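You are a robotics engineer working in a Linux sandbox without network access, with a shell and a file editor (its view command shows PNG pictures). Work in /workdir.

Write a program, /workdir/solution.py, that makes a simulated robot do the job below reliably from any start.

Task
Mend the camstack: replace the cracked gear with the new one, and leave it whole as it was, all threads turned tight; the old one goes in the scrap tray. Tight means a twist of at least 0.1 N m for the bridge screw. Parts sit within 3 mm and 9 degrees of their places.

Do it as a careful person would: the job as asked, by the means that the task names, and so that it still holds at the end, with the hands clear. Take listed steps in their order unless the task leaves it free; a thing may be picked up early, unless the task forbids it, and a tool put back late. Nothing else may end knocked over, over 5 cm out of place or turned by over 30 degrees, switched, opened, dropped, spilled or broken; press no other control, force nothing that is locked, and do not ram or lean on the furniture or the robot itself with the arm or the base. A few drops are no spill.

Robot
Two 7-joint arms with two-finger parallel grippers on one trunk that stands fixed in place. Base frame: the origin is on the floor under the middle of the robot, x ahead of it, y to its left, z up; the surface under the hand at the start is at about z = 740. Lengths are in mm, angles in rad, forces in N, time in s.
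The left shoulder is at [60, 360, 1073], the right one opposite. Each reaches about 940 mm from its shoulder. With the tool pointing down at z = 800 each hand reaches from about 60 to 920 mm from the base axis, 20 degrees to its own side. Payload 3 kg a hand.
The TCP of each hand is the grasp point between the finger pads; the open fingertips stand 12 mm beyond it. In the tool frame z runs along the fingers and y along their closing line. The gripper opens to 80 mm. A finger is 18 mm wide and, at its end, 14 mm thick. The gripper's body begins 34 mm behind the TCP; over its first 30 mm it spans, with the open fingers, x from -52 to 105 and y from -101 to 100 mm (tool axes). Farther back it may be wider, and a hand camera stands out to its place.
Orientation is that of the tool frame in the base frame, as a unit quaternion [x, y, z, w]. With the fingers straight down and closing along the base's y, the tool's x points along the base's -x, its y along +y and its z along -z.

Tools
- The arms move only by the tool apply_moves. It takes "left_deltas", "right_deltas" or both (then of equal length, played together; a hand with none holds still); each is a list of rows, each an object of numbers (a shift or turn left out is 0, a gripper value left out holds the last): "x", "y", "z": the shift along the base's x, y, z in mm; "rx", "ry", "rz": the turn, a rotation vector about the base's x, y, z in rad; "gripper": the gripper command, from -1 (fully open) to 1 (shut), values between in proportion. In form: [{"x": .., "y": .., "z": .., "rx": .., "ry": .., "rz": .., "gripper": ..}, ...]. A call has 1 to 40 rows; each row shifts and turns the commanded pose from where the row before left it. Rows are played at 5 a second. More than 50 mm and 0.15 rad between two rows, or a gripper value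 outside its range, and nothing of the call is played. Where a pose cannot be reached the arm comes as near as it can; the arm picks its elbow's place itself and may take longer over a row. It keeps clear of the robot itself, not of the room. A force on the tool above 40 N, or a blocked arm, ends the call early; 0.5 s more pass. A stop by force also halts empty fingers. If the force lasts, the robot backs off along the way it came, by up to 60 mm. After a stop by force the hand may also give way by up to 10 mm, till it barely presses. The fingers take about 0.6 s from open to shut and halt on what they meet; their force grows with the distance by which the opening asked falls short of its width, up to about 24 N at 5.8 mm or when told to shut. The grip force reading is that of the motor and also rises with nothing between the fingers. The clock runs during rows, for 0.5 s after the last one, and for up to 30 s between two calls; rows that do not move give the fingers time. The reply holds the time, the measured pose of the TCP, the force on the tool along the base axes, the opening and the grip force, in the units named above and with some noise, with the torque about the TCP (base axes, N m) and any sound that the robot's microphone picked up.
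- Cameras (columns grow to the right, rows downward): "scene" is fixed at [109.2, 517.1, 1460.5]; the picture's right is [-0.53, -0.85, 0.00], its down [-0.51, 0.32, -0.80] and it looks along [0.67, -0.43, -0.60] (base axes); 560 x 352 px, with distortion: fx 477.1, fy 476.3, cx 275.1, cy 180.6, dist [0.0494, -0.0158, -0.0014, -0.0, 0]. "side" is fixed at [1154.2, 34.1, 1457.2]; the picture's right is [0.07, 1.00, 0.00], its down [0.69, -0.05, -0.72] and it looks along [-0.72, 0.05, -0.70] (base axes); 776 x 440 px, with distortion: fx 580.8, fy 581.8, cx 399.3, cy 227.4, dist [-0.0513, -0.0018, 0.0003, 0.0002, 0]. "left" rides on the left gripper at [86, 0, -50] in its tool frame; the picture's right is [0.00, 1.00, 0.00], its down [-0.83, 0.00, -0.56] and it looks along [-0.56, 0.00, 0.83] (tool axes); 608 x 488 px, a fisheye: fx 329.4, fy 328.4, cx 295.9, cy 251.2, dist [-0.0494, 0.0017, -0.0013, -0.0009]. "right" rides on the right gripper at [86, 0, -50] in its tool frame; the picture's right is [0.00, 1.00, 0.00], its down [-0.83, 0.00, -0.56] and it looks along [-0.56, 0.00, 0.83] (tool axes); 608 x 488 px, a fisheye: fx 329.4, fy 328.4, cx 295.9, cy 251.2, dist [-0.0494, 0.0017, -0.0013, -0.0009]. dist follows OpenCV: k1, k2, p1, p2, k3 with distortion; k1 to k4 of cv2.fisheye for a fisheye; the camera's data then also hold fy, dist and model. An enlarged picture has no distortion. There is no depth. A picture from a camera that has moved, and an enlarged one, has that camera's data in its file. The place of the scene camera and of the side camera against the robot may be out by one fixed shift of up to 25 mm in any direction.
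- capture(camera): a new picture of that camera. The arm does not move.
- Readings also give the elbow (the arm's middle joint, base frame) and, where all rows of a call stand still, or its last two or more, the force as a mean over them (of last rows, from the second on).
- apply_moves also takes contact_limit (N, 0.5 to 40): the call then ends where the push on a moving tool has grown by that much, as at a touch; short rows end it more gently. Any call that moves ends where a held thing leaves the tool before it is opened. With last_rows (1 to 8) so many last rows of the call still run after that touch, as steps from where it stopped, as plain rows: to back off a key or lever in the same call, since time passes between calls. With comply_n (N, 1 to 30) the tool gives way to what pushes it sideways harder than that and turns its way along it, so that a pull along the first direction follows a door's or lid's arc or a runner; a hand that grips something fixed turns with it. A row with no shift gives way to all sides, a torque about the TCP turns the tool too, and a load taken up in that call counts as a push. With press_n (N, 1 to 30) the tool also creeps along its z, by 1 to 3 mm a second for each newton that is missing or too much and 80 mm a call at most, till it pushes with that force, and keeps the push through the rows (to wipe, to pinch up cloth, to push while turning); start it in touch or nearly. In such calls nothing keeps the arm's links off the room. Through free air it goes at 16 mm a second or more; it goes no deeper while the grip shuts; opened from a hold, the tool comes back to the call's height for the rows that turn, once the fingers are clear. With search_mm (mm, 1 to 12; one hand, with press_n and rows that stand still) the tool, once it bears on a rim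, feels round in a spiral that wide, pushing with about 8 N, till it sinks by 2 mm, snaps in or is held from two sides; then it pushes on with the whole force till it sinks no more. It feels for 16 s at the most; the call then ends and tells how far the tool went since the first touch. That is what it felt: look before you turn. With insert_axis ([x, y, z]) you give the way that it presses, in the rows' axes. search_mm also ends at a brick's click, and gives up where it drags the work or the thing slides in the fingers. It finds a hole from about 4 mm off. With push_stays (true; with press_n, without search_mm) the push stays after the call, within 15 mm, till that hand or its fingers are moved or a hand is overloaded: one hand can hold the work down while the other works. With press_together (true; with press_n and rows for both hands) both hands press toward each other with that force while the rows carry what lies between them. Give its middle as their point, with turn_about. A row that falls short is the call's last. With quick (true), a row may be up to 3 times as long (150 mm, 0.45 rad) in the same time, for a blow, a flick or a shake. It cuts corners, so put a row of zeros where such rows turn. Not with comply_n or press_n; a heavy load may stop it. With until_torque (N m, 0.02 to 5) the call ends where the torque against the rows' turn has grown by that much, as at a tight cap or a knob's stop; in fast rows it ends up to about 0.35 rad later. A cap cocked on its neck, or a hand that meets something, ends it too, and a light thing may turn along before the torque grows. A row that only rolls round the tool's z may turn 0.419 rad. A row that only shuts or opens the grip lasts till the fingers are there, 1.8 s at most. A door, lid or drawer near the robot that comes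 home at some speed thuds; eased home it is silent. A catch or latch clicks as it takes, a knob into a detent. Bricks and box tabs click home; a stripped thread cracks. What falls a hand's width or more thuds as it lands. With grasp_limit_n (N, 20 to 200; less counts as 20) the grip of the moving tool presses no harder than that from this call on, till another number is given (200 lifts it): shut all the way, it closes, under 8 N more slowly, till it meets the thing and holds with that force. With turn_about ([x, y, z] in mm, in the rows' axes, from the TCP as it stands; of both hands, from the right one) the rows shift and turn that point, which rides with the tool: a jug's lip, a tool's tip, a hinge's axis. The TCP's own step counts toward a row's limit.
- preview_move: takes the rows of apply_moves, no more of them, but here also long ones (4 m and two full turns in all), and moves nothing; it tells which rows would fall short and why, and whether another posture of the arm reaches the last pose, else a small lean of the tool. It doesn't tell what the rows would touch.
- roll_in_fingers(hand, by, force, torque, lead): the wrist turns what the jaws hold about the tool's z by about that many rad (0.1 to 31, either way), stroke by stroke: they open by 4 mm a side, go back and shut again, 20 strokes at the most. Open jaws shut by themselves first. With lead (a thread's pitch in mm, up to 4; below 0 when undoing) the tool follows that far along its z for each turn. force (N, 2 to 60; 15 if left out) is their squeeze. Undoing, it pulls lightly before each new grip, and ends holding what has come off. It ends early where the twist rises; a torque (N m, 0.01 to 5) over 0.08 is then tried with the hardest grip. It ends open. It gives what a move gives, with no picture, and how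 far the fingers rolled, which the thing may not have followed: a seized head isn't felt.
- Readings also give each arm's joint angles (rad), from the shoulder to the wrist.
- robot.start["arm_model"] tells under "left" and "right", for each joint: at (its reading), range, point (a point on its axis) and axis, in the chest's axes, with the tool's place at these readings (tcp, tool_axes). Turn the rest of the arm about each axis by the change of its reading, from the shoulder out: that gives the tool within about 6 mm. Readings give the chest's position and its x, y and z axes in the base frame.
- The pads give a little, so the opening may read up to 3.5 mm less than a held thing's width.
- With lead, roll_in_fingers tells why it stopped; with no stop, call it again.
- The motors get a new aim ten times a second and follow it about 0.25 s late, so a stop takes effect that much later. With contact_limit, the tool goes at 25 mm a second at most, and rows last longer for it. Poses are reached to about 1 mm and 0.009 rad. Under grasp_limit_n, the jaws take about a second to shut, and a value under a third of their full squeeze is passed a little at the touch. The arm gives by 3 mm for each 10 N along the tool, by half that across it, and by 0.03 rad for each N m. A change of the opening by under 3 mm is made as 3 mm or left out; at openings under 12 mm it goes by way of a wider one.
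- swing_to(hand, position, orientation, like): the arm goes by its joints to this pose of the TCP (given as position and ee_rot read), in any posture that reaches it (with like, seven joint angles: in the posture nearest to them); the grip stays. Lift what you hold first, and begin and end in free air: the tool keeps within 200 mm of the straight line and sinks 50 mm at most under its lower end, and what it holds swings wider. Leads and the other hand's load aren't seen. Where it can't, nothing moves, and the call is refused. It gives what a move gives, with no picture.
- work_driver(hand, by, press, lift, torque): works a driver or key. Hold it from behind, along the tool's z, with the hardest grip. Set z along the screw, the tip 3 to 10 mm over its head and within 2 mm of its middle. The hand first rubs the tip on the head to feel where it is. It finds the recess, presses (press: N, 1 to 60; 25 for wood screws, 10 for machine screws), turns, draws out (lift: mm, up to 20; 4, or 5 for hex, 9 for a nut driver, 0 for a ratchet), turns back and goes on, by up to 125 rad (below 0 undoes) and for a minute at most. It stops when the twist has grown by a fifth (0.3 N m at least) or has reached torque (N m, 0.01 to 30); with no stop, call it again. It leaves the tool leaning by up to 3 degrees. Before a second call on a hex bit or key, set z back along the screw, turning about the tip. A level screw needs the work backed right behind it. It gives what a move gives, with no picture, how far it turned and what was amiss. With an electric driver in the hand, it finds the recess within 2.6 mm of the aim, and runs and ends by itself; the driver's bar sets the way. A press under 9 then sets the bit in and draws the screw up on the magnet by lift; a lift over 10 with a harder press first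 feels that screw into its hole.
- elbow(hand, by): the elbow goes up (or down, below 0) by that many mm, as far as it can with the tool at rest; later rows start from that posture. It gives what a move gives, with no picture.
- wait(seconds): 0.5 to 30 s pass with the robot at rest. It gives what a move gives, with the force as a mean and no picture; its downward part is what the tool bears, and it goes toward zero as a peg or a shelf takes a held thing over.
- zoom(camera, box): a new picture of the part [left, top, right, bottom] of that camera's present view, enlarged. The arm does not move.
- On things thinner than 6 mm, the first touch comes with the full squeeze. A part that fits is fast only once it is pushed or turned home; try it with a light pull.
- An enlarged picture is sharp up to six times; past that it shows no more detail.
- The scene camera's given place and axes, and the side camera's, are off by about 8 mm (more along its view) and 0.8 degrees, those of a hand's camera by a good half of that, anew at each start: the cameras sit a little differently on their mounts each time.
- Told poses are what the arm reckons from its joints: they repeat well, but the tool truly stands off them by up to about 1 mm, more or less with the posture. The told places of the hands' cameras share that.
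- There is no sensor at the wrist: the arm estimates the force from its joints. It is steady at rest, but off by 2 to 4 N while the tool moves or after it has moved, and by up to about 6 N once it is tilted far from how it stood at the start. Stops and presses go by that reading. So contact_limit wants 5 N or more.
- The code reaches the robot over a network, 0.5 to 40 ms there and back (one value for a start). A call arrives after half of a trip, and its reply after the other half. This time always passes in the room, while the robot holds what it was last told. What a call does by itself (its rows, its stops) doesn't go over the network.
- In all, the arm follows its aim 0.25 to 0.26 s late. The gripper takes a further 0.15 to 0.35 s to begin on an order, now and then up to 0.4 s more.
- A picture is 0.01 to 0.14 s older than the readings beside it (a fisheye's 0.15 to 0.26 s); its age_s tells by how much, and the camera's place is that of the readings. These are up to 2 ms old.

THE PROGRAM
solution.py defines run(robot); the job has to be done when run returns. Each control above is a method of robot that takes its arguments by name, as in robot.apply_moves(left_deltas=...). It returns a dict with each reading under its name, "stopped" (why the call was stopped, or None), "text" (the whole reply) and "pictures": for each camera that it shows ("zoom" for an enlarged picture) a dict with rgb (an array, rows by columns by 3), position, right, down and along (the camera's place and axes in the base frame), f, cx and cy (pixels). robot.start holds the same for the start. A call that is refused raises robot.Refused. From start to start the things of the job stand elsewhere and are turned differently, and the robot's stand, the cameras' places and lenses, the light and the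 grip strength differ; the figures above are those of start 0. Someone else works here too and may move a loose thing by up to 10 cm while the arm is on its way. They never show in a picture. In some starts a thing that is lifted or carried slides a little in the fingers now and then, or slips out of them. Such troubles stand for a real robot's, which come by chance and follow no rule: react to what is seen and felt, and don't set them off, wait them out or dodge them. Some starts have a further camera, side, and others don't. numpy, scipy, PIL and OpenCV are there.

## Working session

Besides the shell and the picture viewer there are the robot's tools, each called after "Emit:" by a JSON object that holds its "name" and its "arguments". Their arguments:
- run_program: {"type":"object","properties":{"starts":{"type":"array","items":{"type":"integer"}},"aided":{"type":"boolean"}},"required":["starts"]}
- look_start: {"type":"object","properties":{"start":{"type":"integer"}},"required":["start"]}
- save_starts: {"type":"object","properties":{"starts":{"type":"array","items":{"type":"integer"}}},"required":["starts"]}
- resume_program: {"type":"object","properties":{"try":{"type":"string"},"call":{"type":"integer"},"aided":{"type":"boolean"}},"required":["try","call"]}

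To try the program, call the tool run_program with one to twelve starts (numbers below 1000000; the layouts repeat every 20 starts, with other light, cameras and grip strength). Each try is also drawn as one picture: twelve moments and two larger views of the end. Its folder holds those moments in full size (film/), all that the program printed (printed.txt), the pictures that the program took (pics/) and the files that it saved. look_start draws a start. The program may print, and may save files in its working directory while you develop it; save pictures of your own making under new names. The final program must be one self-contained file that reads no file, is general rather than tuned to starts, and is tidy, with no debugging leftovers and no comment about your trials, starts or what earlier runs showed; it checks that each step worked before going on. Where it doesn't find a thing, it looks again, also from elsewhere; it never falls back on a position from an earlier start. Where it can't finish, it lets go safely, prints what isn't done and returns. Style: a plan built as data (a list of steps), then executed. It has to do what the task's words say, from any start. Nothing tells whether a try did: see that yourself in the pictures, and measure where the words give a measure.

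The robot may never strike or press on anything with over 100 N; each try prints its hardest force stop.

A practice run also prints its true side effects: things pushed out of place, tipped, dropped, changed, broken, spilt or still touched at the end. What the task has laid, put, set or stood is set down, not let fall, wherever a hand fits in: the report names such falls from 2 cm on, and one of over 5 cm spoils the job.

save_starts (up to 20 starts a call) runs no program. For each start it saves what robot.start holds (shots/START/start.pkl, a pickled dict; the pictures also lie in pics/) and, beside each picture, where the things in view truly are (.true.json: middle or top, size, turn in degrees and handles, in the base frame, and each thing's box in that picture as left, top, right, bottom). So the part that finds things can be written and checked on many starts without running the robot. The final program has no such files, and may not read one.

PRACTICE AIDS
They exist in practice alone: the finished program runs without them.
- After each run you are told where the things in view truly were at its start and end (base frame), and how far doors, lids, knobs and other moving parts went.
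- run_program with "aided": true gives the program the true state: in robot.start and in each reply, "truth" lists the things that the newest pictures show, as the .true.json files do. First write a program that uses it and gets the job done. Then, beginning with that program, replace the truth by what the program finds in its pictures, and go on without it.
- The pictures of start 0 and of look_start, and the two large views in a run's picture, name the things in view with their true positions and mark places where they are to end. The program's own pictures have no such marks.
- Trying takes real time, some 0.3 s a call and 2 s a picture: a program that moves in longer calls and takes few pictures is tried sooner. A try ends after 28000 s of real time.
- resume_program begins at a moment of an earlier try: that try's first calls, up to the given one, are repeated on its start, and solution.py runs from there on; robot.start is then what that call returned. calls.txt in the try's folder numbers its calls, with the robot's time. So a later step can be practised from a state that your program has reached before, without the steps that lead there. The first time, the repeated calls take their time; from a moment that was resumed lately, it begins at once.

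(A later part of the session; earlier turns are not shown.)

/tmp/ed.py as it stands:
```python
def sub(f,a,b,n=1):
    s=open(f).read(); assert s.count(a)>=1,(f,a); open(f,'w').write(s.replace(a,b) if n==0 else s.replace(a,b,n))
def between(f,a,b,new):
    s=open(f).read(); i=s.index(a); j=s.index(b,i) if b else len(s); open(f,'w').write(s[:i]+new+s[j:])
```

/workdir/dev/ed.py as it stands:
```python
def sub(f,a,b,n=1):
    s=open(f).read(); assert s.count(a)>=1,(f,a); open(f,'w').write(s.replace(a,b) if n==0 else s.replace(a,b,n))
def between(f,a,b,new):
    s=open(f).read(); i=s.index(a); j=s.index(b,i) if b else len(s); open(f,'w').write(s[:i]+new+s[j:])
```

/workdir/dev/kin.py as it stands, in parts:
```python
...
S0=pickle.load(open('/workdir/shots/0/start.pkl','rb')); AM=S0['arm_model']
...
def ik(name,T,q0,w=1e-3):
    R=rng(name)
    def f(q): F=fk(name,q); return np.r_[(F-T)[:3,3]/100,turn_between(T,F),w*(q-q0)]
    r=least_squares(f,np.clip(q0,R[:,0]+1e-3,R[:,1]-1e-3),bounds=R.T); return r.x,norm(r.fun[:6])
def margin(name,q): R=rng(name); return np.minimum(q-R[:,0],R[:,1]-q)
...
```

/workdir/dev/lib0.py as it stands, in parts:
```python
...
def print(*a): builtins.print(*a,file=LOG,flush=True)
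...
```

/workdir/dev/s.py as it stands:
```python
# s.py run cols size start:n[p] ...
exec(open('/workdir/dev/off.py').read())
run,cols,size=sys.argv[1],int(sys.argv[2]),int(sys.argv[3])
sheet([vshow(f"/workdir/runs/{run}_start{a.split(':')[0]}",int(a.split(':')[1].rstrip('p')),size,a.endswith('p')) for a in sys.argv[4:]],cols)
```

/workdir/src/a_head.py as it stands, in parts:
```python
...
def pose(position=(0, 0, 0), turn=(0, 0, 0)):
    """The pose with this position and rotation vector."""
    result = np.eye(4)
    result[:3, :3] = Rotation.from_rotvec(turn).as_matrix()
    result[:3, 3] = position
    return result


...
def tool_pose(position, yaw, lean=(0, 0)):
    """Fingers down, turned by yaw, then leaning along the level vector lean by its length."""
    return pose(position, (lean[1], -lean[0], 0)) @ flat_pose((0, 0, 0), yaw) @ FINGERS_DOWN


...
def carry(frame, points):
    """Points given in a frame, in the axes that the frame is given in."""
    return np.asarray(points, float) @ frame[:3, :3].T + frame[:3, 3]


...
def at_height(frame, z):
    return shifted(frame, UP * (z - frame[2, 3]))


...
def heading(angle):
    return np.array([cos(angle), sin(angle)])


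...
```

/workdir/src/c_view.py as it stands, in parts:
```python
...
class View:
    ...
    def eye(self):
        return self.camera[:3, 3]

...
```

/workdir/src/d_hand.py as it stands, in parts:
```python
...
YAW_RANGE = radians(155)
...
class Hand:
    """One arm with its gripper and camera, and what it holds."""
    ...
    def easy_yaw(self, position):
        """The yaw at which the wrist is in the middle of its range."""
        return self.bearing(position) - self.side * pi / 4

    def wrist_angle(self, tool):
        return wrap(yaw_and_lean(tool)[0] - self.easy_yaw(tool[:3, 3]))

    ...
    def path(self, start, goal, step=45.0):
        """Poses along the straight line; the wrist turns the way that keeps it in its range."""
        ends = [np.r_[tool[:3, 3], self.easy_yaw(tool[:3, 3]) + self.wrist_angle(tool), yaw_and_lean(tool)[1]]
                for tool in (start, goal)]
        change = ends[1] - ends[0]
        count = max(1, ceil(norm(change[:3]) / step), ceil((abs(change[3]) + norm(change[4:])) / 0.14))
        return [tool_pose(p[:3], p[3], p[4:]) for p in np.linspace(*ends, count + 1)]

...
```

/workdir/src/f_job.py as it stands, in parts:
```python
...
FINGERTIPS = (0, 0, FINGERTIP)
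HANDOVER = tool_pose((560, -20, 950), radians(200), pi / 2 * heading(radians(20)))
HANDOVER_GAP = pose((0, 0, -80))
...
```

```bash
cd /workdir; ls runs/028_start0 | grep -v pkl; grep -n "SHORT\|STOP\|FAILED" runs/028_start*/log.txt | cut -c1-260 | awk -F: '{c[$1]++; if (c[$1]<=4) print}' | head -70
```

```text
calls.txt
film
film.png
log.txt
pics
printed.txt
solution.py
runs/028_start0/log.txt:497:      #479 r mv (560.0 -20.0 950.0 y-160.0 l90.0) err [ -4.4 -12.    4.1] 5.9 w 5.3 F [-1.6, 1.1, -0.1] SHORT right hand out of reach, approached as far as the arm can: row 32 (row 32: joint 1, 5 at its end (1 is at the shoulder); s
runs/028_start0/log.txt:498:      #480 r mv (560.0 -20.0 950.0 y-160.0 l90.0) err [-3.6 -5.6  3.9] 3.3 w 5.3 F [-1.7, -1.3, 0.4] SHORT right hand out of reach, approached as far as the arm can: row 2 (row 2: joint 1, 5 at its end (1 is at the shoulder); short 
runs/028_start0/log.txt:499:!! FAILED tighten the left screw : the right hand did not get to its aim (out of reach) t 1363.0
runs/028_start0/log.txt:500:      #481 r mv (560.0 -20.0 950.0 y-160.0 l90.0) err [-3.9 -3.8  3.9] 2.8 w 5.3 F [-1.8, -0.6, 0.5] SHORT right hand out of reach, approached as far as the arm can: row 1 (row 1: joint 1, 5 at its end (1 is at the shoulder); short 
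runs/028_start1/log.txt:456:      #435 r mv (560.0 -20.0 950.0 y-160.0 l90.0) err [ -2.6 -17.9   4.6] 8.7 w 5.0 F [-4.2, -1.4, 0.1] SHORT right hand out of reach, approached as far as the arm can: row 31 (row 31: joint 1, 5 at its end (1 is at the shoulder); s
runs/028_start1/log.txt:457:      #436 r mv (560.0 -20.0 950.0 y-160.0 l90.0) err [ -2.  -13.4   4.3] 6.9 w 5.0 F [-4.4, 0.3, 1.8] SHORT right hand out of reach, approached as far as the arm can: row 1 (row 1: joint 1, 5 at its end (1 is at the shoulder); shor
runs/028_start1/log.txt:458:!! FAILED tighten the left screw : the right hand did not get to its aim (out of reach) t 1231.6
runs/028_start1/log.txt:459:      #437 r mv (560.0 -20.0 950.0 y-160.0 l90.0) err [-3.  -5.3  3.6] 3.6 w 5.0 F [-5.3, 1.2, 0.8] SHORT right hand out of reach, approached as far as the arm can: row 2 (row 2: joint 1, 5 at its end (1 is at the shoulder); short b
runs/028_start14/log.txt:281:!! FAILED put on the red cam : the fingers did not get hold of the red cam t 722.7
runs/028_start14/log.txt:285:!! FAILED put on the red cam : the red cam is not where it was t 723.7
runs/028_start14/log.txt:474:      #452 r mv (560.0 -20.0 950.0 y-160.0 l90.0) err [ -3.5 -17.8   4.1] 8.7 w 5.1 F [6.0, -1.7, 1.0] SHORT right hand out of reach, approached as far as the arm can: row 31 (row 31: joint 1, 5 at its end (1 is at the shoulder); s
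runs/028_start14/log.txt:475:      #453 r mv (560.0 -20.0 950.0 y-160.0 l90.0) err [ -2.6 -13.    4. ] 6.9 w 5.1 F [5.8, -0.4, 0.2] SHORT right hand out of reach, approached as far as the arm can: row 1 (row 1: joint 1, 5 at its end (1 is at the shoulder); sho
runs/028_start17/log.txt:475:      #457 r mv (560.0 -20.0 950.0 y-160.0 l90.0) err [ -5.9 -18.6   4.4] 8.7 w 5.0 F [-0.6, 2.8, -0.7] SHORT right hand out of reach, approached as far as the arm can: row 31 (row 31: joint 1, 5 at its end (1 is at the shoulder); 
runs/028_start17/log.txt:476:      #458 r mv (560.0 -20.0 950.0 y-160.0 l90.0) err [ -4.3 -14.    4.2] 6.6 w 5.0 F [-0.7, 2.0, -0.8] SHORT right hand out of reach, approached as far as the arm can: row 1 (row 1: joint 1, 5 at its end (1 is at the shoulder); sh
runs/028_start17/log.txt:477:!! FAILED tighten the left screw : the right hand did not get to its aim (out of reach) t 1245.5
runs/028_start17/log.txt:478:      #459 r mv (560.0 -20.0 950.0 y-160.0 l90.0) err [-4.2 -6.1  3.9] 3.5 w 5.0 F [-0.4, 2.2, -0.6] SHORT right hand out of reach, approached as far as the arm can: row 2 (row 2: joint 1, 5 at its end (1 is at the shoulder); short
runs/028_start18/log.txt:249:      #241 l mv (692.5 179.9 766.5 y-179.5 l39.9) err [ 1.1  0.5 13. ] 0.3 w 21.4 F [0.0, 2.9, 0.4] STOP stopped in row 4 (left hand): the held thing left the tool; the commanded pose is now the measured one
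runs/028_start18/log.txt:250:!! FAILED take off the red cam : the red cam has left the fingers t 661.3
runs/028_start18/log.txt:383:!! FAILED put in the left screw : the tip of the left screw could not be made out t 858.8
runs/028_start18/log.txt:386:!! FAILED put in the left screw : the tip of the left screw could not be made out t 860.6
runs/028_start19/log.txt:477:      #456 r mv (560.0 -20.0 950.0 y-160.0 l90.0) err [ -3.3 -16.7   5.1] 8.5 w 5.1 F [3.1, 2.4, -1.2] SHORT right hand out of reach, approached as far as the arm can: row 31 (row 31: joint 1, 5 at its end (1 is at the shoulder); s
runs/028_start19/log.txt:478:      #457 r mv (560.0 -20.0 950.0 y-160.0 l90.0) err [ -3.2 -11.8   5. ] 6.9 w 5.1 F [2.7, 2.3, -2.1] SHORT right hand out of reach, approached as far as the arm can: row 1 (row 1: joint 1, 5 at its end (1 is at the shoulder); sho
runs/028_start19/log.txt:479:!! FAILED tighten the left screw : the right hand did not get to its aim (out of reach) t 1234.7
runs/028_start19/log.txt:480:      #458 r mv (560.0 -20.0 950.0 y-160.0 l90.0) err [-3.  -5.7  4. ] 3.6 w 5.1 F [3.2, 2.3, -1.7] SHORT right hand out of reach, approached as far as the arm can: row 2 (row 2: joint 1, 5 at its end (1 is at the shoulder); short 
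runs/028_start2/log.txt:460:      #439 r mv (560.0 -20.0 950.0 y-160.0 l90.0) err [ -2.9 -17.    4.3] 8.5 w 4.9 F [0.6, 0.2, 0.5] SHORT right hand out of reach, approached as far as the arm can: row 31 (row 31: joint 1, 5 at its end (1 is at the shoulder); sho
runs/028_start2/log.txt:461:      #440 r mv (560.0 -20.0 950.0 y-160.0 l90.0) err [ -2.2 -12.3   4.1] 6.4 w 4.9 F [1.5, 0.0, 0.7] SHORT right hand out of reach, approached as far as the arm can: row 1 (row 1: joint 1, 5 at its end (1 is at the shoulder); short
runs/028_start2/log.txt:462:!! FAILED tighten the left screw : the right hand did not get to its aim (out of reach) t 1247.4
runs/028_start2/log.txt:463:      #441 r mv (560.0 -20.0 950.0 y-160.0 l90.0) err [-2.4 -5.5  3.4] 3.5 w 4.9 F [2.0, 0.7, -0.2] SHORT right hand out of reach, approached as far as the arm can: row 2 (row 2: joint 1, 5 at its end (1 is at the shoulder); short b
runs/028_start3/log.txt:479:      #459 r mv (560.0 -20.0 950.0 y-160.0 l90.0) err [ -3.2 -17.    4.1] 8.7 w 5.2 F [-0.8, 2.7, -2.3] SHORT right hand out of reach, approached as far as the arm can: row 31 (row 31: joint 1, 5 at its end (1 is at the shoulder); s
runs/028_start3/log.txt:480:      #460 r mv (560.0 -20.0 950.0 y-160.0 l90.0) err [ -2.9 -12.6   4.3] 6.7 w 5.2 F [0.3, 1.1, -3.3] SHORT right hand out of reach, approached as far as the arm can: row 1 (row 1: joint 1, 5 at its end (1 is at the shoulder); shor
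runs/028_start3/log.txt:481:!! FAILED tighten the left screw : the right hand did not get to its aim (out of reach) t 1247.2
runs/028_start3/log.txt:482:      #461 r mv (560.0 -20.0 950.0 y-160.0 l90.0) err [-3.5 -5.4  3.3] 3.8 w 5.2 F [0.0, 1.2, -2.9] SHORT right hand out of reach, approached as far as the arm can: row 2 (row 2: joint 1, 5 at its end (1 is at the shoulder); short b
runs/028_start6/log.txt:477:      #456 r mv (560.0 -20.0 950.0 y-160.0 l90.0) err [ -4.6 -19.    4.7] 8.6 w 5.2 F [0.3, -5.4, 3.3] SHORT right hand out of reach, approached as far as the arm can: row 31 (row 31: joint 1, 5 at its end (1 is at the shoulder); sh
runs/028_start6/log.txt:478:      #457 r mv (560.0 -20.0 950.0 y-160.0 l90.0) err [ -4.5 -13.8   4.5] 6.8 w 5.2 F [0.0, -3.7, 2.4] SHORT right hand out of reach, approached as far as the arm can: row 1 (row 1: joint 1, 5 at its end (1 is at the shoulder); shor
runs/028_start6/log.txt:479:!! FAILED tighten the left screw : the right hand did not get to its aim (out of reach) t 1248.3
runs/028_start6/log.txt:480:      #458 r mv (560.0 -20.0 950.0 y-160.0 l90.0) err [-3.6 -6.4  3.8] 3.3 w 5.2 F [0.2, -4.8, 1.7] SHORT right hand out of reach, approached as far as the arm can: row 2 (row 2: joint 1, 5 at its end (1 is at the shoulder); short b
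runs/028_start7/log.txt:392:!! FAILED put in the left screw : the tip of the left screw could not be made out t 883.4
runs/028_start7/log.txt:395:!! FAILED put in the left screw : the tip of the left screw could not be made out t 885.7
runs/028_start7/log.txt:491:      #469 r mv (560.0 -20.0 950.0 y-160.0 l90.0) err [ -5.3 -12.7   5.4] 5.7 w 5.0 F [-4.1, -1.2, -1.6] SHORT right hand out of reach, approached as far as the arm can: row 32 (row 32: joint 1, 5 at its end (1 is at the shoulder); 
runs/028_start7/log.txt:492:      #470 r mv (560.0 -20.0 950.0 y-160.0 l90.0) err [-4.  -5.3  4.6] 3.4 w 5.0 F [-5.6, -1.5, -0.1] SHORT right hand out of reach, approached as far as the arm can: row 2 (row 2: joint 1, 5 at its end (1 is at the shoulder); short
runs/028_start8/log.txt:476:      #455 r mv (560.0 -20.0 950.0 y-160.0 l90.0) err [ -3.6 -18.1   5.4] 8.8 w 5.0 F [3.6, -1.3, 0.4] SHORT right hand out of reach, approached as far as the arm can: row 31 (row 31: joint 1, 5 at its end (1 is at the shoulder); sh
runs/028_start8/log.txt:477:      #456 r mv (560.0 -20.0 950.0 y-160.0 l90.0) err [ -3.8 -14.    3.9] 6.6 w 5.0 F [3.9, -1.0, -0.1] SHORT right hand out of reach, approached as far as the arm can: row 1 (row 1: joint 1, 5 at its end (1 is at the shoulder); sho
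runs/028_start8/log.txt:478:!! FAILED tighten the left screw : the right hand did not get to its aim (out of reach) t 1233.7
runs/028_start8/log.txt:479:      #457 r mv (560.0 -20.0 950.0 y-160.0 l90.0) err [-3.  -6.5  4.2] 3.6 w 5.0 F [3.7, -0.8, 0.7] SHORT right hand out of reach, approached as far as the arm can: row 2 (row 2: joint 1, 5 at its end (1 is at the shoulder); short b
runs/028_start9/log.txt:460:      #439 r mv (560.0 -20.0 950.0 y-160.0 l90.0) err [ -3.9 -17.9   4.7] 8.7 w 5.2 F [-2.9, -0.7, -2.0] SHORT right hand out of reach, approached as far as the arm can: row 31 (row 31: joint 1, 5 at its end (1 is at the shoulder); 
runs/028_start9/log.txt:461:      #440 r mv (560.0 -20.0 950.0 y-160.0 l90.0) err [ -2.9 -13.    4.6] 6.6 w 5.2 F [-1.0, -2.4, -1.2] SHORT right hand out of reach, approached as far as the arm can: row 1 (row 1: joint 1, 5 at its end (1 is at the shoulder); sh
runs/028_start9/log.txt:462:!! FAILED tighten the left screw : the right hand did not get to its aim (out of reach) t 1213.2
runs/028_start9/log.txt:463:      #441 r mv (560.0 -20.0 950.0 y-160.0 l90.0) err [ -2.8 -12.1   4.3] 6.1 w 5.2 F [-2.4, -2.4, -1.1] SHORT right hand out of reach, approached as far as the arm can: row 1 (row 1: joint 1, 5 at its end (1 is at the shoulder); sh
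```

```bash
cd /workdir; sed -n '/== step 6 /,/== step 9 /p' runs/028_start0/log.txt | cut -c1-230 | head -120
```

```text
== step 6 loosen the left screw t 64.8 call 44
   pick right screwdriver (824.4 -118.7 756.2 y103.7 l7.2)
      #45 r mv (540.1 20.2 872.1 y64.2 l0.1) err [-0.1  0.1 -0.2] 0.0 w 24.8 F [-0.1, -1.1, 1.2] 
      #46 r mv (813.8 -114.8 872.1 y103.7 l7.2) err [-0.4 -0.8 -0.8] 0.5 w 24.8 F [-0.7, -0.8, -1.2] 
      #47 r mv (813.8 -114.8 845.5 y103.7 l7.2) err [0.5 1.  1. ] 0.3 w 24.8 F [-0.2, -1.1, -1.1] 
    v024 r inspect screwdriver 0.81 OK (827.5 -141.2 753.4 y103.3) moved [-2.1 -3.   0.1] [ 0.  -0.  -0.1] T[827.0, -139.0, 755.0] y104 t0
      #49 r mv (817.1 -119.7 800.9 y103.5 l7.2) err [-0.1 -0.6 -0.5] 0.3 w 17.7 F [0.1, -0.5, 0.9] 
      #50 r mv (822.4 -121.6 756.2 y103.5 l7.2) err [0.  0.8 0.2] 0.4 w 17.7 F [-1.3, 0.6, 0.6] 
   picked w 5.6
      #52 r mv (822.5 -120.9 936.5 y103.3 l7.3) err [-0.2 -0.3 -0.3] 0.2 w 5.6 F [-0.4, 1.0, -1.8] 
      #53 r mv (560.0 -20.0 950.0 y-160.0 l90.0) err [0.3 0.2 0.1] 0.2 w 5.6 F [-2.5, -0.2, 0.5] 
    v026 r inspect screwdriver 0.73 OK (564.2 -18.5 971.6 y-171.0) moved [-0.5  0.1  0.8] [-0.1  1.4 -0. ] T[563.0, -19.0, 968.0] y-161 t86 in tool [21.5  0.   4.1]
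      #55 r mv (560.5 -19.9 949.9 y-159.8 l91.5) err [-0.  -0.1 -0.1] 0.3 w 5.6 F [-3.3, -0.8, 0.8] 
      #56 l mv (563.9 -18.5 1104.4 y-165.8 l0.0) err [ 1.  -0.6 -0.2] 0.2 w 53.9 F [0.3, -0.4, -0.5] 
      #57 l mv (563.9 -18.5 1094.4 y-165.8 l0.0) err [-0.5  0.5  0.4] 0.3 w 53.9 F [-0.3, -0.4, 0.7] 
      #58 l mv (563.9 -18.5 1031.4 y-165.8 l0.0) err [ 0.4 -1.   2.4] 0.4 w 53.9 F [-0.3, -0.2, 6.0] 
      #61 r mv (485.6 -48.4 948.0 y-159.2 l91.4) err [-0.2  0.8  0.3] 0.0 w 29.4 F [-1.8, 1.0, 1.0] 
      #62 r mv (480.0 -400.0 1060.0 y39.6 l0.0) err [-0.6  0.4  0. ] 0.2 w 29.4 F [-0.9, 0.1, 0.9] 
      #63 l mv (680.6 126.0 1024.8 y-65.7 l0.0) err [ 0.4 -0.6 -0. ] 0.2 w 33.5 F [0.5, -1.1, 0.3] 
      #64 l mv (680.6 126.0 1020.8 y-65.7 l0.0) err [-0.5  0.4  0.1] 0.2 w 33.5 F [1.0, 0.2, 0.4] 
    v027 l inspect bit 0.79 OK (678.9 128.4 850.9 y123.4) moved [ 0.   2.4 -0. ] [0.8 0.4 9.2] T[681.0, 124.0, 954.0] y-63 t87 in tool [  2.2   0.2 170. ]
      #66 l mv (680.5 123.6 1014.8 y-65.7 l0.0) err [ 0.6 -0.1  0.1] 0.5 w 33.5 F [0.4, 0.2, 0.2] 
      #67 l mv (681.1 123.5 992.9 y-65.3 l0.4) err [-0.2  0.1  7.4] 0.1 w 33.5 F [0.3, 0.3, -0.1] touch
      #68 l mv (680.9 123.6 1008.3 y-65.3 l0.3) err [-0.3  0.2 -0.3] 0.1 w 33.5 F [-0.2, -0.7, -0.2] 
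    feel -0.51
    v028 l inspect bit 0.77 OK (680.4 125.2 838.5 y123.5) moved [-0.2  0.1 -0. ] [0.5 0.3 8.8] T[682.0, 122.0, 941.0] y-59 t87 in tool [  2.4   0.1 169.5]
    v029 l inspect bridge 0.78 OK (680.6 99.6 822.8 y0.2) moved [ 0.7 -0.2  0. ] [0.  0.  0.2] T[680.0, 100.0, 827.0] y-90 t0
      #71 l mv (681.3 149.3 1010.3 y-63.6 l0.0) err [-0.1  0.1 -0.4] 0.3 w 33.5 F [-0.3, -1.2, 0.5] 
  #72 work_driver {'hand': 'left', 'by': -3, 'press': 10, 'lift': 4, 'torque': 1.0} t 150.0 (678.6 152.2 1002.7 y-112.8 l0.8) w 33.2 | None | ['turned: -2.967']
      #73 l mv (678.6 152.2 1032.7 y-112.8 l0.8) err [-0.1 -0.3  0.2] 0.3 w 33.2 F [-0.5, 1.7, 0.5] 
== step 7 loosen the right screw t 153.6 call 74
      #75 l mv (680.6 71.4 1024.3 y-69.8 l0.0) err [-0.1 -0.  -0.3] 0.6 w 33.2 F [-0.6, 0.3, -1.2] 
      #76 l mv (680.6 71.4 1020.3 y-69.8 l0.0) err [-0.9  0.4  0.6] 0.3 w 33.2 F [0.0, 0.0, 0.4] 
    v030 l inspect bit 0.79 OK (679.8 74.3 851.4 y118.7) moved [0.5 0.4 0. ] [0.5 0.3 8.7] T[681.0, 70.0, 954.0] y-61 t87 in tool [  2.6   0.7 169.5]
      #78 l mv (680.1 71.0 1014.3 y-69.8 l0.0) err [0.6 0.3 0. ] 0.2 w 33.2 F [-0.3, -0.9, -0.3] 
      #79 l mv (680.7 71.3 992.3 y-69.6 l0.1) err [ 0.5 -0.4  8. ] 0.0 w 33.2 F [-1.4, -0.3, 1.3] touch
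      #80 l mv (681.2 70.9 1008.3 y-69.6 l0.1) err [-0.5  0.1 -0.5] 0.0 w 33.2 F [0.2, -0.3, 0.1] 
    feel 0.01
    v031 l inspect bit 0.77 OK (680.1 73.9 838.3 y119.1) moved [-0.1  0.   0. ] [0.8 0.4 8.8] T[682.0, 69.0, 941.0] y-64 t87 in tool [  2.7   0.7 169.5]
    v032 l inspect bridge 0.87 OK (680.5 99.7 822.8 y0.2) moved [0.6 0.  0. ] [0.  0.  0.1] T[680.0, 100.0, 827.0] y-90 t0
      #83 l mv (680.9 45.0 1010.3 y-71.7 l0.0) err [0.6 0.5 0.4] 0.3 w 33.2 F [-0.3, 0.0, -0.6] 
  #84 work_driver {'hand': 'left', 'by': -3, 'press': 10, 'lift': 4, 'torque': 1.0} t 196.7 (679.5 48.9 1002.9 y-112.0 l1.1) w 33.2 | None | ['turned: -2.985']
      #85 l mv (679.5 48.9 1032.9 y-112.0 l1.1) err [-0.4  0.5  0. ] 0.3 w 33.2 F [-0.1, -0.9, -0.3] 
== step 8 take out the left screw t 200.3 call 86
      #87 l mv (564.0 -19.1 1037.5 y-166.3 l0.9) err [0.6 0.8 1.4] 0.6 w 33.2 F [-0.4, 0.2, 0.3] 
    v033 l inspect bit 0.81 OK (563.9 -18.7 869.4 y22.6) moved [-0.7 -0.   0. ] [ 0.3 -0.6  8.5] T[562.0, -20.0, 972.0] y-163 t86 in tool [  2.    0.5 169.5]
      #89 l mv (564.0 -19.1 1037.5 y-166.3 l0.7) err [-0.7 -1.1 -0.3] 0.6 w 33.2 F [0.2, -0.4, 0.7] 
      #90 r mv (484.8 -47.4 950.0 y-160.0 l90.0) err [0.4 0.3 0.8] 0.0 w 29.4 F [-2.0, 0.1, 2.4] 
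      #91 r mv (560.0 -20.0 950.0 y-160.0 l90.0) err [-0.1 -0.3  0.4] 0.3 w 29.4 F [-2.9, -1.3, 1.8] 
      #94 l mv (563.6 -19.7 1102.3 y-166.6 l0.8) err [-0.4 -0.4  0.4] 0.1 w 54.2 F [-0.4, 0.1, -0.3] 
      #95 r mv (484.8 -47.4 950.0 y-160.0 l90.0) err [ 0.2  0.2 -0.1] 0.1 w 5.3 F [-2.1, 1.1, 0.1] 
      #96 l mv (480.0 400.0 1060.0 y-39.5 l0.0) err [-0.4  1.2 -0.3] 0.3 w 54.2 F [-0.5, -1.8, 1.4] 
      #97 r mv (480.0 -400.0 1060.0 y39.6 l0.0) err [ 1.9  1.  -0.7] 0.3 w 5.3 F [0.2, 0.0, -1.2] 
      #98 l mv (679.8 151.7 867.1 y-63.6 l0.0) err [ 0.2 -0.1 -0.7] 0.5 w 0.0 F [0.8, 0.2, 0.6] 
      #99 l mv (679.8 151.7 861.1 y-63.6 l0.0) err [-0.4 -0.2  0.2] 0.5 w 0.0 F [0.3, 0.3, 1.2] 
      #100 l mv (679.4 151.5 839.3 y-63.8 l0.5) err [0.2 0.  8.3] 0.2 w 0.0 F [1.5, -0.5, 0.6] touch
      #101 l mv (679.6 151.5 855.6 y-63.6 l0.5) err [ 0.   0.1 -0.2] 0.0 w 0.0 F [-1.1, -0.1, -0.7] 
    feel 0.50
      #102 l mv (679.8 151.7 852.0 y-63.6 l0.0) err [ 0.1 -0.2  0.2] 0.3 w 20.1 F [0.4, 0.0, 1.2] 
      #103 l mv (679.8 151.7 844.0 y-63.6 l0.0) err [ 0.4  0.6 -0.3] 0.3 w 20.1 F [0.3, -0.2, 1.1] 
  #104 roll_in_fingers {'hand': 'left', 'by': -31, 'force': 25, 'lead': -1.0} t 305.1 (679.9 152.4 846.9 y107.0 l0.1) w 17.1 | None | ['fingers rolled: -15.533', 'strokes: 6']
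      #106 l mv (679.9 152.4 871.9 y107.0 l0.1) err [-0.4 -0.3  0.2] 0.0 w 20.1 F [0.6, 0.5, 0.4] 
      #108 l mv (679.8 151.7 867.2 y-63.6 l0.0) err [ 0.  -0.2  0.5] 0.1 w 0.0 F [-0.8, -1.2, 0.2] 
      #109 l mv (679.8 151.7 861.1 y-63.6 l0.0) err [ 0.  -0.4  0.1] 0.3 w 0.0 F [-0.2, -0.6, 1.1] 
      #110 l mv (679.8 151.3 839.2 y-63.3 l0.2) err [ 0.1  0.1 10.9] 0.0 w 0.0 F [0.1, -1.4, 0.2] touch
      #111 l mv (679.9 151.4 858.1 y-63.3 l0.2) err [ 0.   0.  -0.9] 0.0 w 0.0 F [0.3, -1.4, 1.0] 
    feel 3.00
      #112 l mv (679.8 151.7 853.1 y-63.6 l0.0) err [-0.8  0.2  0.7] 0.6 w 20.1 F [-0.9, -0.3, 1.9] 
      #113 l mv (679.8 151.7 845.1 y-63.6 l0.0) err [1.  1.  0.5] 0.2 w 20.1 F [-0.9, -1.0, 0.8] 
  #114 roll_in_fingers {'hand': 'left', 'by': -31, 'force': 25, 'lead': -1.0} t 367.8 (679.8 152.2 852.8 y106.6 l0.3) w 9.9 | it has come off its thread and is still held | ['fingers rolled: -12.392', 'strokes: 5']
      #115 l mv (679.8 152.2 877.8 y106.6 l0.3) err [ 0.1 -0.1  0.1] 0.0 w 9.9 F [-0.6, 0.1, 1.8] 
      #117 l mv (680.0 152.6 878.4 y-53.5 l0.7) err [-0.1 -0.1  0.3] 0.4 w 9.9 F [0.7, -0.9, 1.0] 
      #118 l mv (671.1 421.5 878.4 y-39.2 l0.0) err [-0.6 -0.3 -0.8] 0.4 w 9.9 F [-0.2, 0.1, 0.9] 
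      #119 l mv (671.1 421.5 829.8 y-39.2 l0.0) err [ 0.4 -0.5  0.3] 0.4 w 9.9 F [0.1, -0.4, 0.7] 
    v034 l inspect screw block 0.87 OK (669.8 419.9 739.8 y0.1) moved [-1.3 -1.6  0. ] [ 0.   0.  -0.2] T[670.0, 420.0, 745.0] y0 t0
      #121 l mv (679.8 419.9 794.3 y-39.5 l0.0) err [ 0.1 -0.4 -0.2] 0.2 w 9.9 F [-0.4, -1.4, 0.9] 
    v035 l inspect held screw 0.70 OK g2/5(0.66) (680.1 419.6 770.6 y148.4) moved [0.2 0.  0. ] [-2.2 -2.2  7.9] T[680.0, 419.0, 778.0] y96 t0 T[680.0, 48.0, 827.0] y82 t0 in tool [-0.2  0.1 23.5]
      #123 l mv (679.5 419.9 788.3 y-39.5 l0.0) err [-0.6  0.6  0.1] 0.2 w 9.9 F [-0.8, -0.7, -0.1] 
      #124 l mv (678.9 420.5 766.4 y-39.5 l0.2) err [ 0.1 -0.3  9.4] 0.0 w 9.9 F [0.0, -0.8, 1.3] touch
      #125 l mv (679.0 420.2 783.8 y-39.5 l0.2) err [ 0.1 -0.3 -0.1] 0.0 w 9.9 F [0.3, -1.0, 0.5] 
    feel 1.53
    v036 l inspect held screw 0.71 OK g0/5(0.71) (680.5 419.0 758.7 y139.0) moved [ 1.2 -1.  -0. ] [-1.2 -1.5 -1.5] T[680.0, 420.0, 767.0] y96 t0 T[680.0, 48.0, 827.0] y82 t0 in tool [-1.7  0.1 25. ]
    v037 l inspect screw block 0.75 OK (670.1 419.8 739.8 y0.0) moved [ 0.4 -0.1  0. ] [ 0.   0.  -0.1] T[670.0, 420.0, 745.0] y0 t0
      #128 l mv (688.7 420.8 785.8 y-39.6 l0.0) err [-0.2  0.6  0. ] 0.5 w 9.9 F [0.1, 0.3, -2.1] 
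      #129 l mv (688.5 421.4 763.3 y-39.5 l0.5) err [0.4 0.2 4.1] 0.0 w 9.9 F [-0.1, -1.2, 0.5] touch
      #131 l mv (688.3 421.8 857.4 y-39.5 l0.5) err [-0.4 -0.1 -0.1] 0.0 w 16.7 F [-0.1, 0.2, 1.0] 
    v038 l inspect left screw 0.66 OK (690.6 420.8 742.3 y-48.8) moved [0.4 1.  0. ] [ 0.   0.  -9.2] T[689.0, 421.0, 751.0] y96 t0 T[680.0, 48.0, 827.0] y82 t0
== step 9 take out the right screw t 391.5 call 132
```

```bash
cd /workdir; cat > /tmp/k.py <<'E'
import sys; sys.argv=['x','y']
exec(open('/workdir/dev/kin.py').read())
class RB: start=S0
rd=dict(S0); H=Hand(RB,'right',rd)
def joints(name,q):
    m=AM[name]; T=np.eye(4); P=[]
    for j,a in zip(m['joints'],q):
        P.append(carry(pose(S0['chest position'])@T,j['point'])); T=T@pose(j['point'])@pose(turn=np.array(j['axis'])*(a-j['at']))@pose(-np.array(j['point']))
    return np.array(P)
def follow(q,poses):
    worst=9;we=0
    for T in poses:
        q,e=ik('right',T,q,w=3e-3); m=margin('right',q); we=max(we,e)
        if m.min()<worst: worst,wj=m.min(),m.argmin()+1
    return q,worst,wj,we
qp=np.array([0.12,-0.38,-0.21,2.49,-0.09,1.02,-0.71])
p=np.array([480,-400,1060]); PARK=tool_pose(p,H.easy_yaw(p)); qp,_=ik('right',PARK,qp)
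for pos in ((560,-20,950),(600,-60,950)):
  for b in (95,105,115,125):
    HO=tool_pose(pos,radians(b+180),pi/2*heading(radians(b)))
    q,w,j,e=follow(qp,H.path(PARK,at_height(HO,1060))+H.path(at_height(HO,1060),HO))
    print(pos,b,'wa %.0f'%np.degrees(H.wrist_angle(HO)),q,'worst %.2f j%d e %.3f'%(w,j,e),joints('right',q)[[3,5,6]].round(0).tolist())
    for psi in (-170,-120,-60,0,60,104,150):
        T=tool_pose((800,-150,940),radians(psi))
        if abs(H.wrist_angle(T))>YAW_RANGE: continue
        q1,*_=follow(qp,H.path(PARK,T)); q,w,j,e=follow(q1,H.path(T,HO)); print('     psi',psi,q,'worst %.2f j%d e %.3f'%(w,j,e))
E
python3 /tmp/k.py
```

```text
(560, -20, 950) 95 wa -164 [ 0.33  0.49 -0.07  2.11  1.74  1.5   0.54] worst 0.55 j4 e 0.000 [[272.0, -294.0, 1312.0], [533.0, -230.0, 1026.0], [569.0, -120.0, 950.0]]
     psi -170 [0.02 0.51 0.27 2.1  1.65 1.37 0.52] worst 0.64 j7 e 0.000
     psi -60 [-0.11  0.53  0.41  2.1   1.61  1.31  0.52] worst 0.80 j7 e 0.000
     psi 0 [-0.08  0.53  0.38  2.1   1.62  1.33  0.52] worst 0.86 j2 e 0.000
     psi 60 [-0.05  0.52  0.35  2.1   1.63  1.34  0.52] worst 0.86 j2 e 0.000
     psi 104 [-0.03  0.52  0.33  2.1   1.63  1.35  0.52] worst 0.86 j2 e 0.000
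     psi 150 [-0.    0.51  0.29  2.1   1.64  1.36  0.52] worst 0.86 j2 e 0.000
(560, -20, 950) 105 wa -154 [ 0.29  0.57 -0.05  1.98  1.57  1.6   0.59] worst 0.55 j4 e 0.000 [[290.0, -296.0, 1295.0], [566.0, -233.0, 1023.0], [586.0, -117.0, 950.0]]
     psi -170 [0.07 0.57 0.2  1.98 1.49 1.5  0.6 ] worst 0.64 j7 e 0.000
     psi -60 [-0.11  0.6   0.4   1.99  1.42  1.41  0.6 ] worst 0.80 j7 e 0.000
     psi 0 [-0.06  0.59  0.35  1.99  1.43  1.43  0.6 ] worst 0.86 j2 e 0.000
     psi 60 [-0.03  0.59  0.3   1.99  1.45  1.45  0.6 ] worst 0.86 j2 e 0.000
     psi 104 [0.   0.58 0.27 1.99 1.46 1.46 0.6 ] worst 0.86 j2 e 0.000
     psi 150 [0.04 0.58 0.23 1.99 1.48 1.48 0.6 ] worst 0.86 j2 e 0.000
(560, -20, 950) 115 wa -144 [ 0.26  0.65 -0.03  1.84  1.42  1.7   0.64] worst 0.55 j4 e 0.000 [[308.0, -296.0, 1275.0], [600.0, -230.0, 1021.0], [602.0, -111.0, 950.0]]
     psi -170 [0.12 0.65 0.14 1.85 1.35 1.63 0.65] worst 0.64 j7 e 0.000
     psi -60 [-0.09  0.68  0.38  1.85  1.25  1.52  0.68] worst 0.80 j7 e 0.000
     psi 0 [-0.04  0.67  0.32  1.85  1.28  1.55  0.67] worst 0.86 j2 e 0.000
     psi 60 [0.01 0.66 0.27 1.85 1.3  1.57 0.66] worst 0.86 j2 e 0.000
     psi 104 [0.04 0.66 0.23 1.85 1.32 1.59 0.66] worst 0.86 j2 e 0.000
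     psi 150 [0.08 0.65 0.18 1.85 1.34 1.61 0.66] worst 0.86 j2 e 0.000
(560, -20, 950) 125 wa -134 [ 0.25  0.74 -0.01  1.68  1.29  1.82  0.69] worst 0.55 j4 e 0.000 [[325.0, -294.0, 1251.0], [633.0, -222.0, 1018.0], [617.0, -102.0, 950.0]]
     psi -170 [0.17 0.74 0.09 1.68 1.24 1.78 0.7 ] worst 0.64 j7 e 0.000
     psi -60 [-0.07  0.77  0.37  1.7   1.1   1.65  0.74] worst 0.80 j7 e 0.000
     psi 0 [-0.01  0.76  0.3   1.69  1.14  1.68  0.73] worst 0.86 j2 e 0.000
     psi 60 [0.05 0.75 0.24 1.69 1.17 1.71 0.72] worst 0.86 j2 e 0.000
     psi 104 [0.08 0.74 0.19 1.69 1.2  1.73 0.71] worst 0.86 j2 e 0.000
     psi 150 [0.13 0.74 0.14 1.69 1.22 1.75 0.7 ] worst 0.86 j2 e 0.000
(600, -60, 950) 95 wa -159 [ 0.25  0.56 -0.09  2.    1.67  1.56  0.59] worst 0.55 j4 e 0.000 [[291.0, -308.0, 1298.0], [570.0, -270.0, 1023.0], [609.0, -160.0, 950.0]]
     psi -170 [-0.02  0.57  0.22  2.    1.57  1.43  0.58] worst 0.64 j7 e 0.000
     psi -60 [-0.18  0.59  0.39  2.    1.51  1.35  0.58] worst 0.80 j7 e 0.000
     psi 0 [-0.14  0.58  0.35  2.    1.52  1.37  0.58] worst 0.86 j2 e 0.000
     psi 60 [-0.11  0.58  0.31  2.    1.54  1.39  0.58] worst 0.86 j2 e 0.000
     psi 104 [-0.08  0.57  0.29  2.    1.55  1.4   0.58] worst 0.86 j2 e 0.000
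     psi 150 [-0.05  0.57  0.25  2.    1.56  1.42  0.58] worst 0.86 j2 e 0.000
(600, -60, 950) 105 wa -149 [ 0.22  0.63 -0.07  1.87  1.52  1.66  0.64] worst 0.55 j4 e 0.000 [[309.0, -311.0, 1278.0], [603.0, -274.0, 1021.0], [626.0, -157.0, 950.0]]
     psi -170 [0.02 0.64 0.16 1.87 1.42 1.56 0.65] worst 0.64 j7 e 0.000
     psi -60 [-0.17  0.67  0.38  1.87  1.33  1.46  0.66] worst 0.80 j7 e 0.000
     psi 0 [-0.12  0.66  0.32  1.87  1.36  1.49  0.66] worst 0.86 j2 e 0.000
     psi 60 [-0.08  0.65  0.27  1.87  1.38  1.51  0.65] worst 0.86 j2 e 0.000
     psi 104 [-0.05  0.65  0.24  1.87  1.39  1.53  0.65] worst 0.86 j2 e 0.000
     psi 150 [-0.01  0.64  0.19  1.87  1.41  1.55  0.65] worst 0.86 j2 e 0.000
(600, -60, 950) 115 wa -139 [ 0.2   0.72 -0.05  1.71  1.38  1.78  0.69] worst 0.55 j4 e 0.000 [[327.0, -312.0, 1255.0], [637.0, -271.0, 1018.0], [642.0, -151.0, 950.0]]
     psi -170 [0.07 0.72 0.11 1.71 1.3  1.71 0.7 ] worst 0.64 j7 e 0.000
     psi -60 [-0.14  0.76  0.36  1.72  1.18  1.59  0.73] worst 0.80 j7 e 0.000
     psi 0 [-0.09  0.74  0.3   1.72  1.21  1.62  0.72] worst 0.86 j2 e 0.000
     psi 60 [-0.04  0.74  0.24  1.72  1.24  1.65  0.71] worst 0.86 j2 e 0.000
     psi 104 [-0.01  0.73  0.2   1.72  1.26  1.67  0.71] worst 0.86 j2 e 0.000
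     psi 150 [0.03 0.73 0.15 1.71 1.28 1.69 0.7 ] worst 0.86 j2 e 0.000
(600, -60, 950) 125 wa -129 [ 0.18  0.82 -0.03  1.53  1.26  1.9   0.73] worst 0.55 j4 e 0.000 [[343.0, -311.0, 1227.0], [671.0, -263.0, 1016.0], [657.0, -142.0, 950.0]]
     psi -170 [0.11 0.82 0.07 1.54 1.21 1.86 0.74] worst 0.64 j7 e 0.000
     psi -60 [-0.12  0.85  0.36  1.55  1.04  1.73  0.8 ] worst 0.80 j7 e 0.000
     psi 0 [-0.06  0.84  0.28  1.55  1.09  1.76  0.78] worst 0.86 j2 e 0.000
     psi 60 [-0.01  0.83  0.22  1.54  1.12  1.79  0.77] worst 0.86 j2 e 0.000
     psi 104 [0.03 0.83 0.17 1.54 1.15 1.81 0.76] worst 0.86 j2 e 0.000
     psi 150 [0.07 0.82 0.11 1.54 1.18 1.84 0.75] worst 0.86 j2 e 0.000
```

```bash
cd /workdir; python3 - <<'E'
exec(open('dev/ed.py').read())
sub('src/f_job.py','HANDOVER = tool_pose((560, -20, 950), radians(200), pi / 2 * heading(radians(20)))','HANDOVER = tool_pose((560, -20, 950), radians(-70), pi / 2 * heading(radians(110)))')
E
grep -h "held screw" runs/028_start*/log.txt | awk '{print $6}' | sort | uniq -c | tr '\n' ' '; echo; for s in 7 18; do grep "held screw" runs/028_start$s/log.txt | cut -c1-250; done
```

```text
      1 0.49       2 0.51       2 0.52       1 0.53       1 0.58       1 0.59       2 0.62       2 0.63       3 0.64       2 0.65       4 0.66       4 0.67       2 0.68       5 0.69       6 0.70       3 0.71       6 0.72      14 0.73       5 0.74       8 0.75      12 0.76       7 0.77       2 0.78       2 0.79       2 0.80       1 0.86 
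    v035 l inspect held screw 0.65 OK g2/5(0.55) (680.3 369.9 771.1 y142.4) moved [ 0.6 -0.2  0. ] [-2.5 -2.3  6.2] T[680.0, 370.0, 778.0] y81 t0 T[680.0, -2.0, 827.0] y73 t0 in tool [-0.6  0.2 23.5]
    v036 l inspect held screw 0.71 OK g0/5(0.71) (680.9 369.1 758.8 y135.4) moved [ 0.7 -0.8  0. ] [-0.5 -0.5 -0.7] T[680.0, 370.0, 767.0] y81 t0 T[680.0, -2.0, 827.0] y73 t0 in tool [-1.6  0.1 24.9]
    v040 l inspect held screw 0.67 OK g0/5(0.67) (659.6 370.4 771.3 y134.0) moved [-0.4  0.7 -0. ] [-0.2 -0.2 -2. ] T[690.0, 370.0, 751.0] y80 t0 T[660.0, 370.0, 779.0] y90 t0 in tool [ 0.8  0.3 23.5]
    v041 l inspect held screw 0.72 OK g1/2(0.70) (661.1 368.2 758.6 y136.8) moved [ 0.7 -0.9  0.1] [0.4 0.4 0.8] T[690.0, 370.0, 751.0] y80 t0 T[661.0, 369.0, 767.0] y90 t0 in tool [-0.3  0.1 24.3]
    v081 l inspect held screw 0.59 NO g1/5(0.49) (680.8 74.3 851.4 y89.0) moved [ 0.3 -0.6 -0. ] [ -0.1   0.9 -21.4] T[680.0, 76.0, 861.0] y87 t4 T[652.0, 370.0, 751.0] y90 t0 in tool [-0.6 -0.  23.3]
    v082 l inspect held screw 0.58 NO g1/5(0.52) (680.9 74.4 850.4 y92.4) moved [ 0.4 -0.5 -0. ] [  0.2   0.8 -17.9] T[680.0, 76.0, 860.0] y87 t4 T[652.0, 370.0, 751.0] y90 t0 in tool [-0.5  0.1 23.3]
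    v083 l inspect held screw 0.62 OK g1/5(0.47) (681.3 74.4 851.6 y89.5) moved [ 0.4 -0.7 -0. ] [ -0.1   0.9 -20.9] T[680.0, 76.0, 861.0] y87 t3 T[652.0, 370.0, 751.0] y90 t0 in tool [-0.7 -0.  23.3]
    v084 l inspect held screw 0.63 OK g1/5(0.52) (680.1 74.9 838.1 y77.7) moved [-0.3  0.  -0.1] [ -0.9   1.  -32.6] T[679.0, 77.0, 847.0] y87 t4 T[652.0, 370.0, 751.0] y90 t0 in tool [-0.6 -0.3 23.3]
    v087 l inspect held screw 0.71 OK g0/5(0.71) (681.3 23.4 850.6 y105.0) moved [ 0.  -0.3  0. ] [ 0.2  0.  -1.2] T[680.0, 102.0, 831.0] y88 t0 T[681.0, 25.0, 859.0] y70 t0 in tool [ 0.8  0.1 23.7]
    v088 l inspect held screw 0.70 OK g0/5(0.70) (681.4 22.8 838.8 y128.3) moved [-0.   0.1  0. ] [ 0.4  0.1 21.7] T[680.0, 102.0, 831.0] y88 t0 T[681.0, 24.0, 847.0] y71 t0 in tool [ 1.   0.1 23.6]
    v031 l inspect held screw 0.65 OK g0/5(0.65) (679.1 321.9 771.1 y145.6) moved [-1.1  1.4 -0. ] [-3.2 -2.8 14.1] T[681.0, 320.0, 777.0] y105 t0 T[680.0, -52.0, 827.0] y71 t0 in tool [ 1.8  0.1 23.5]
    v032 l inspect held screw 0.73 OK (682.3 317.6 758.1 y128.8) moved [ 2.5 -2.8  0. ] [-1.  -0.9 -2.7] T[681.0, 318.0, 767.0] y105 t1 T[680.0, -52.0, 827.0] y71 t0 in tool [-2.   0.1 27. ]
    v036 l inspect held screw 0.64 OK g2/5(0.60) (660.1 321.4 770.3 y144.6) moved [-0.4  0.6  0.1] [-3.6 -2.5 13.2] T[690.0, 321.0, 751.0] y106 t0 T[662.0, 320.0, 777.0] y45 t0 in tool [ 0.7  0.1 23.4]
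    v037 l inspect held screw 0.73 OK (662.7 318.3 757.4 y129.7) moved [ 2.2 -2.5 -0. ] [-1.6 -1.4 -1.7] T[690.0, 321.0, 751.0] y106 t0 T[662.0, 319.0, 767.0] y45 t0 in tool [-2.6  0.1 26.5]
    v079 l inspect held screw 0.52 NO g3/5(0.41) (680.1 25.3 850.7 y97.1) moved [ 0.  -0.3  0. ] [ 4.2  2.1 -9.8] T[680.0, 26.0, 860.0] y104 t5 T[650.0, 321.0, 751.0] y44 t0 in tool [-0.7 -0.7 23.7]
    v080 l inspect held screw 0.53 NO g3/5(0.48) (679.4 25.7 850.3 y97.5) moved [ 0.1 -0.2  0. ] [ 4.3  2.  -9. ] T[679.0, 26.0, 860.0] y103 t5 T[650.0, 321.0, 751.0] y44 t0 in tool [-0.7 -0.6 23.7]
    v081 l inspect held screw 0.51 NO g1/5(0.48) (679.4 25.6 850.3 y96.5) moved [ 0.1 -0.2  0. ] [  4.3   1.7 -10. ] T[679.0, 26.0, 860.0] y103 t5 T[650.0, 321.0, 751.0] y44 t0 in tool [-0.7 -0.6 23.7]
    v082 l inspect held screw 0.49 NO g1/5(0.49) (679.4 25.6 850.4 y95.7) moved [ 0.1 -0.2  0.1] [  4.3   1.7 -10.8] T[679.0, 26.0, 860.0] y103 t5 T[650.0, 321.0, 751.0] y44 t0 in tool [-0.6 -0.6 23.6]
    v083 l inspect held screw 0.51 NO g1/5(0.50) (679.4 25.6 850.4 y96.8) moved [ 0.1 -0.2  0.1] [ 4.3  1.7 -9.8] T[679.0, 26.0, 860.0] y103 t5 T[650.0, 321.0, 751.0] y44 t0 in tool [-0.6 -0.5 23.6]
    v084 l inspect held screw 0.52 NO g0/5(0.52) (679.8 23.8 851.3 y121.8) moved [ 0.  -0.3  0. ] [ 4.3  1.3 15.1] T[679.0, 25.0, 861.0] y103 t5 T[650.0, 321.0, 751.0] y44 t0 in tool [-0.8 -0.7 23.7]
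```

```bash
cd /workdir; python3 dev/s.py 028 4 380 7:81 7:81p 18:79 18:79p 18:32 18:32p 18:37 7:87
```

```text
(no output)
```

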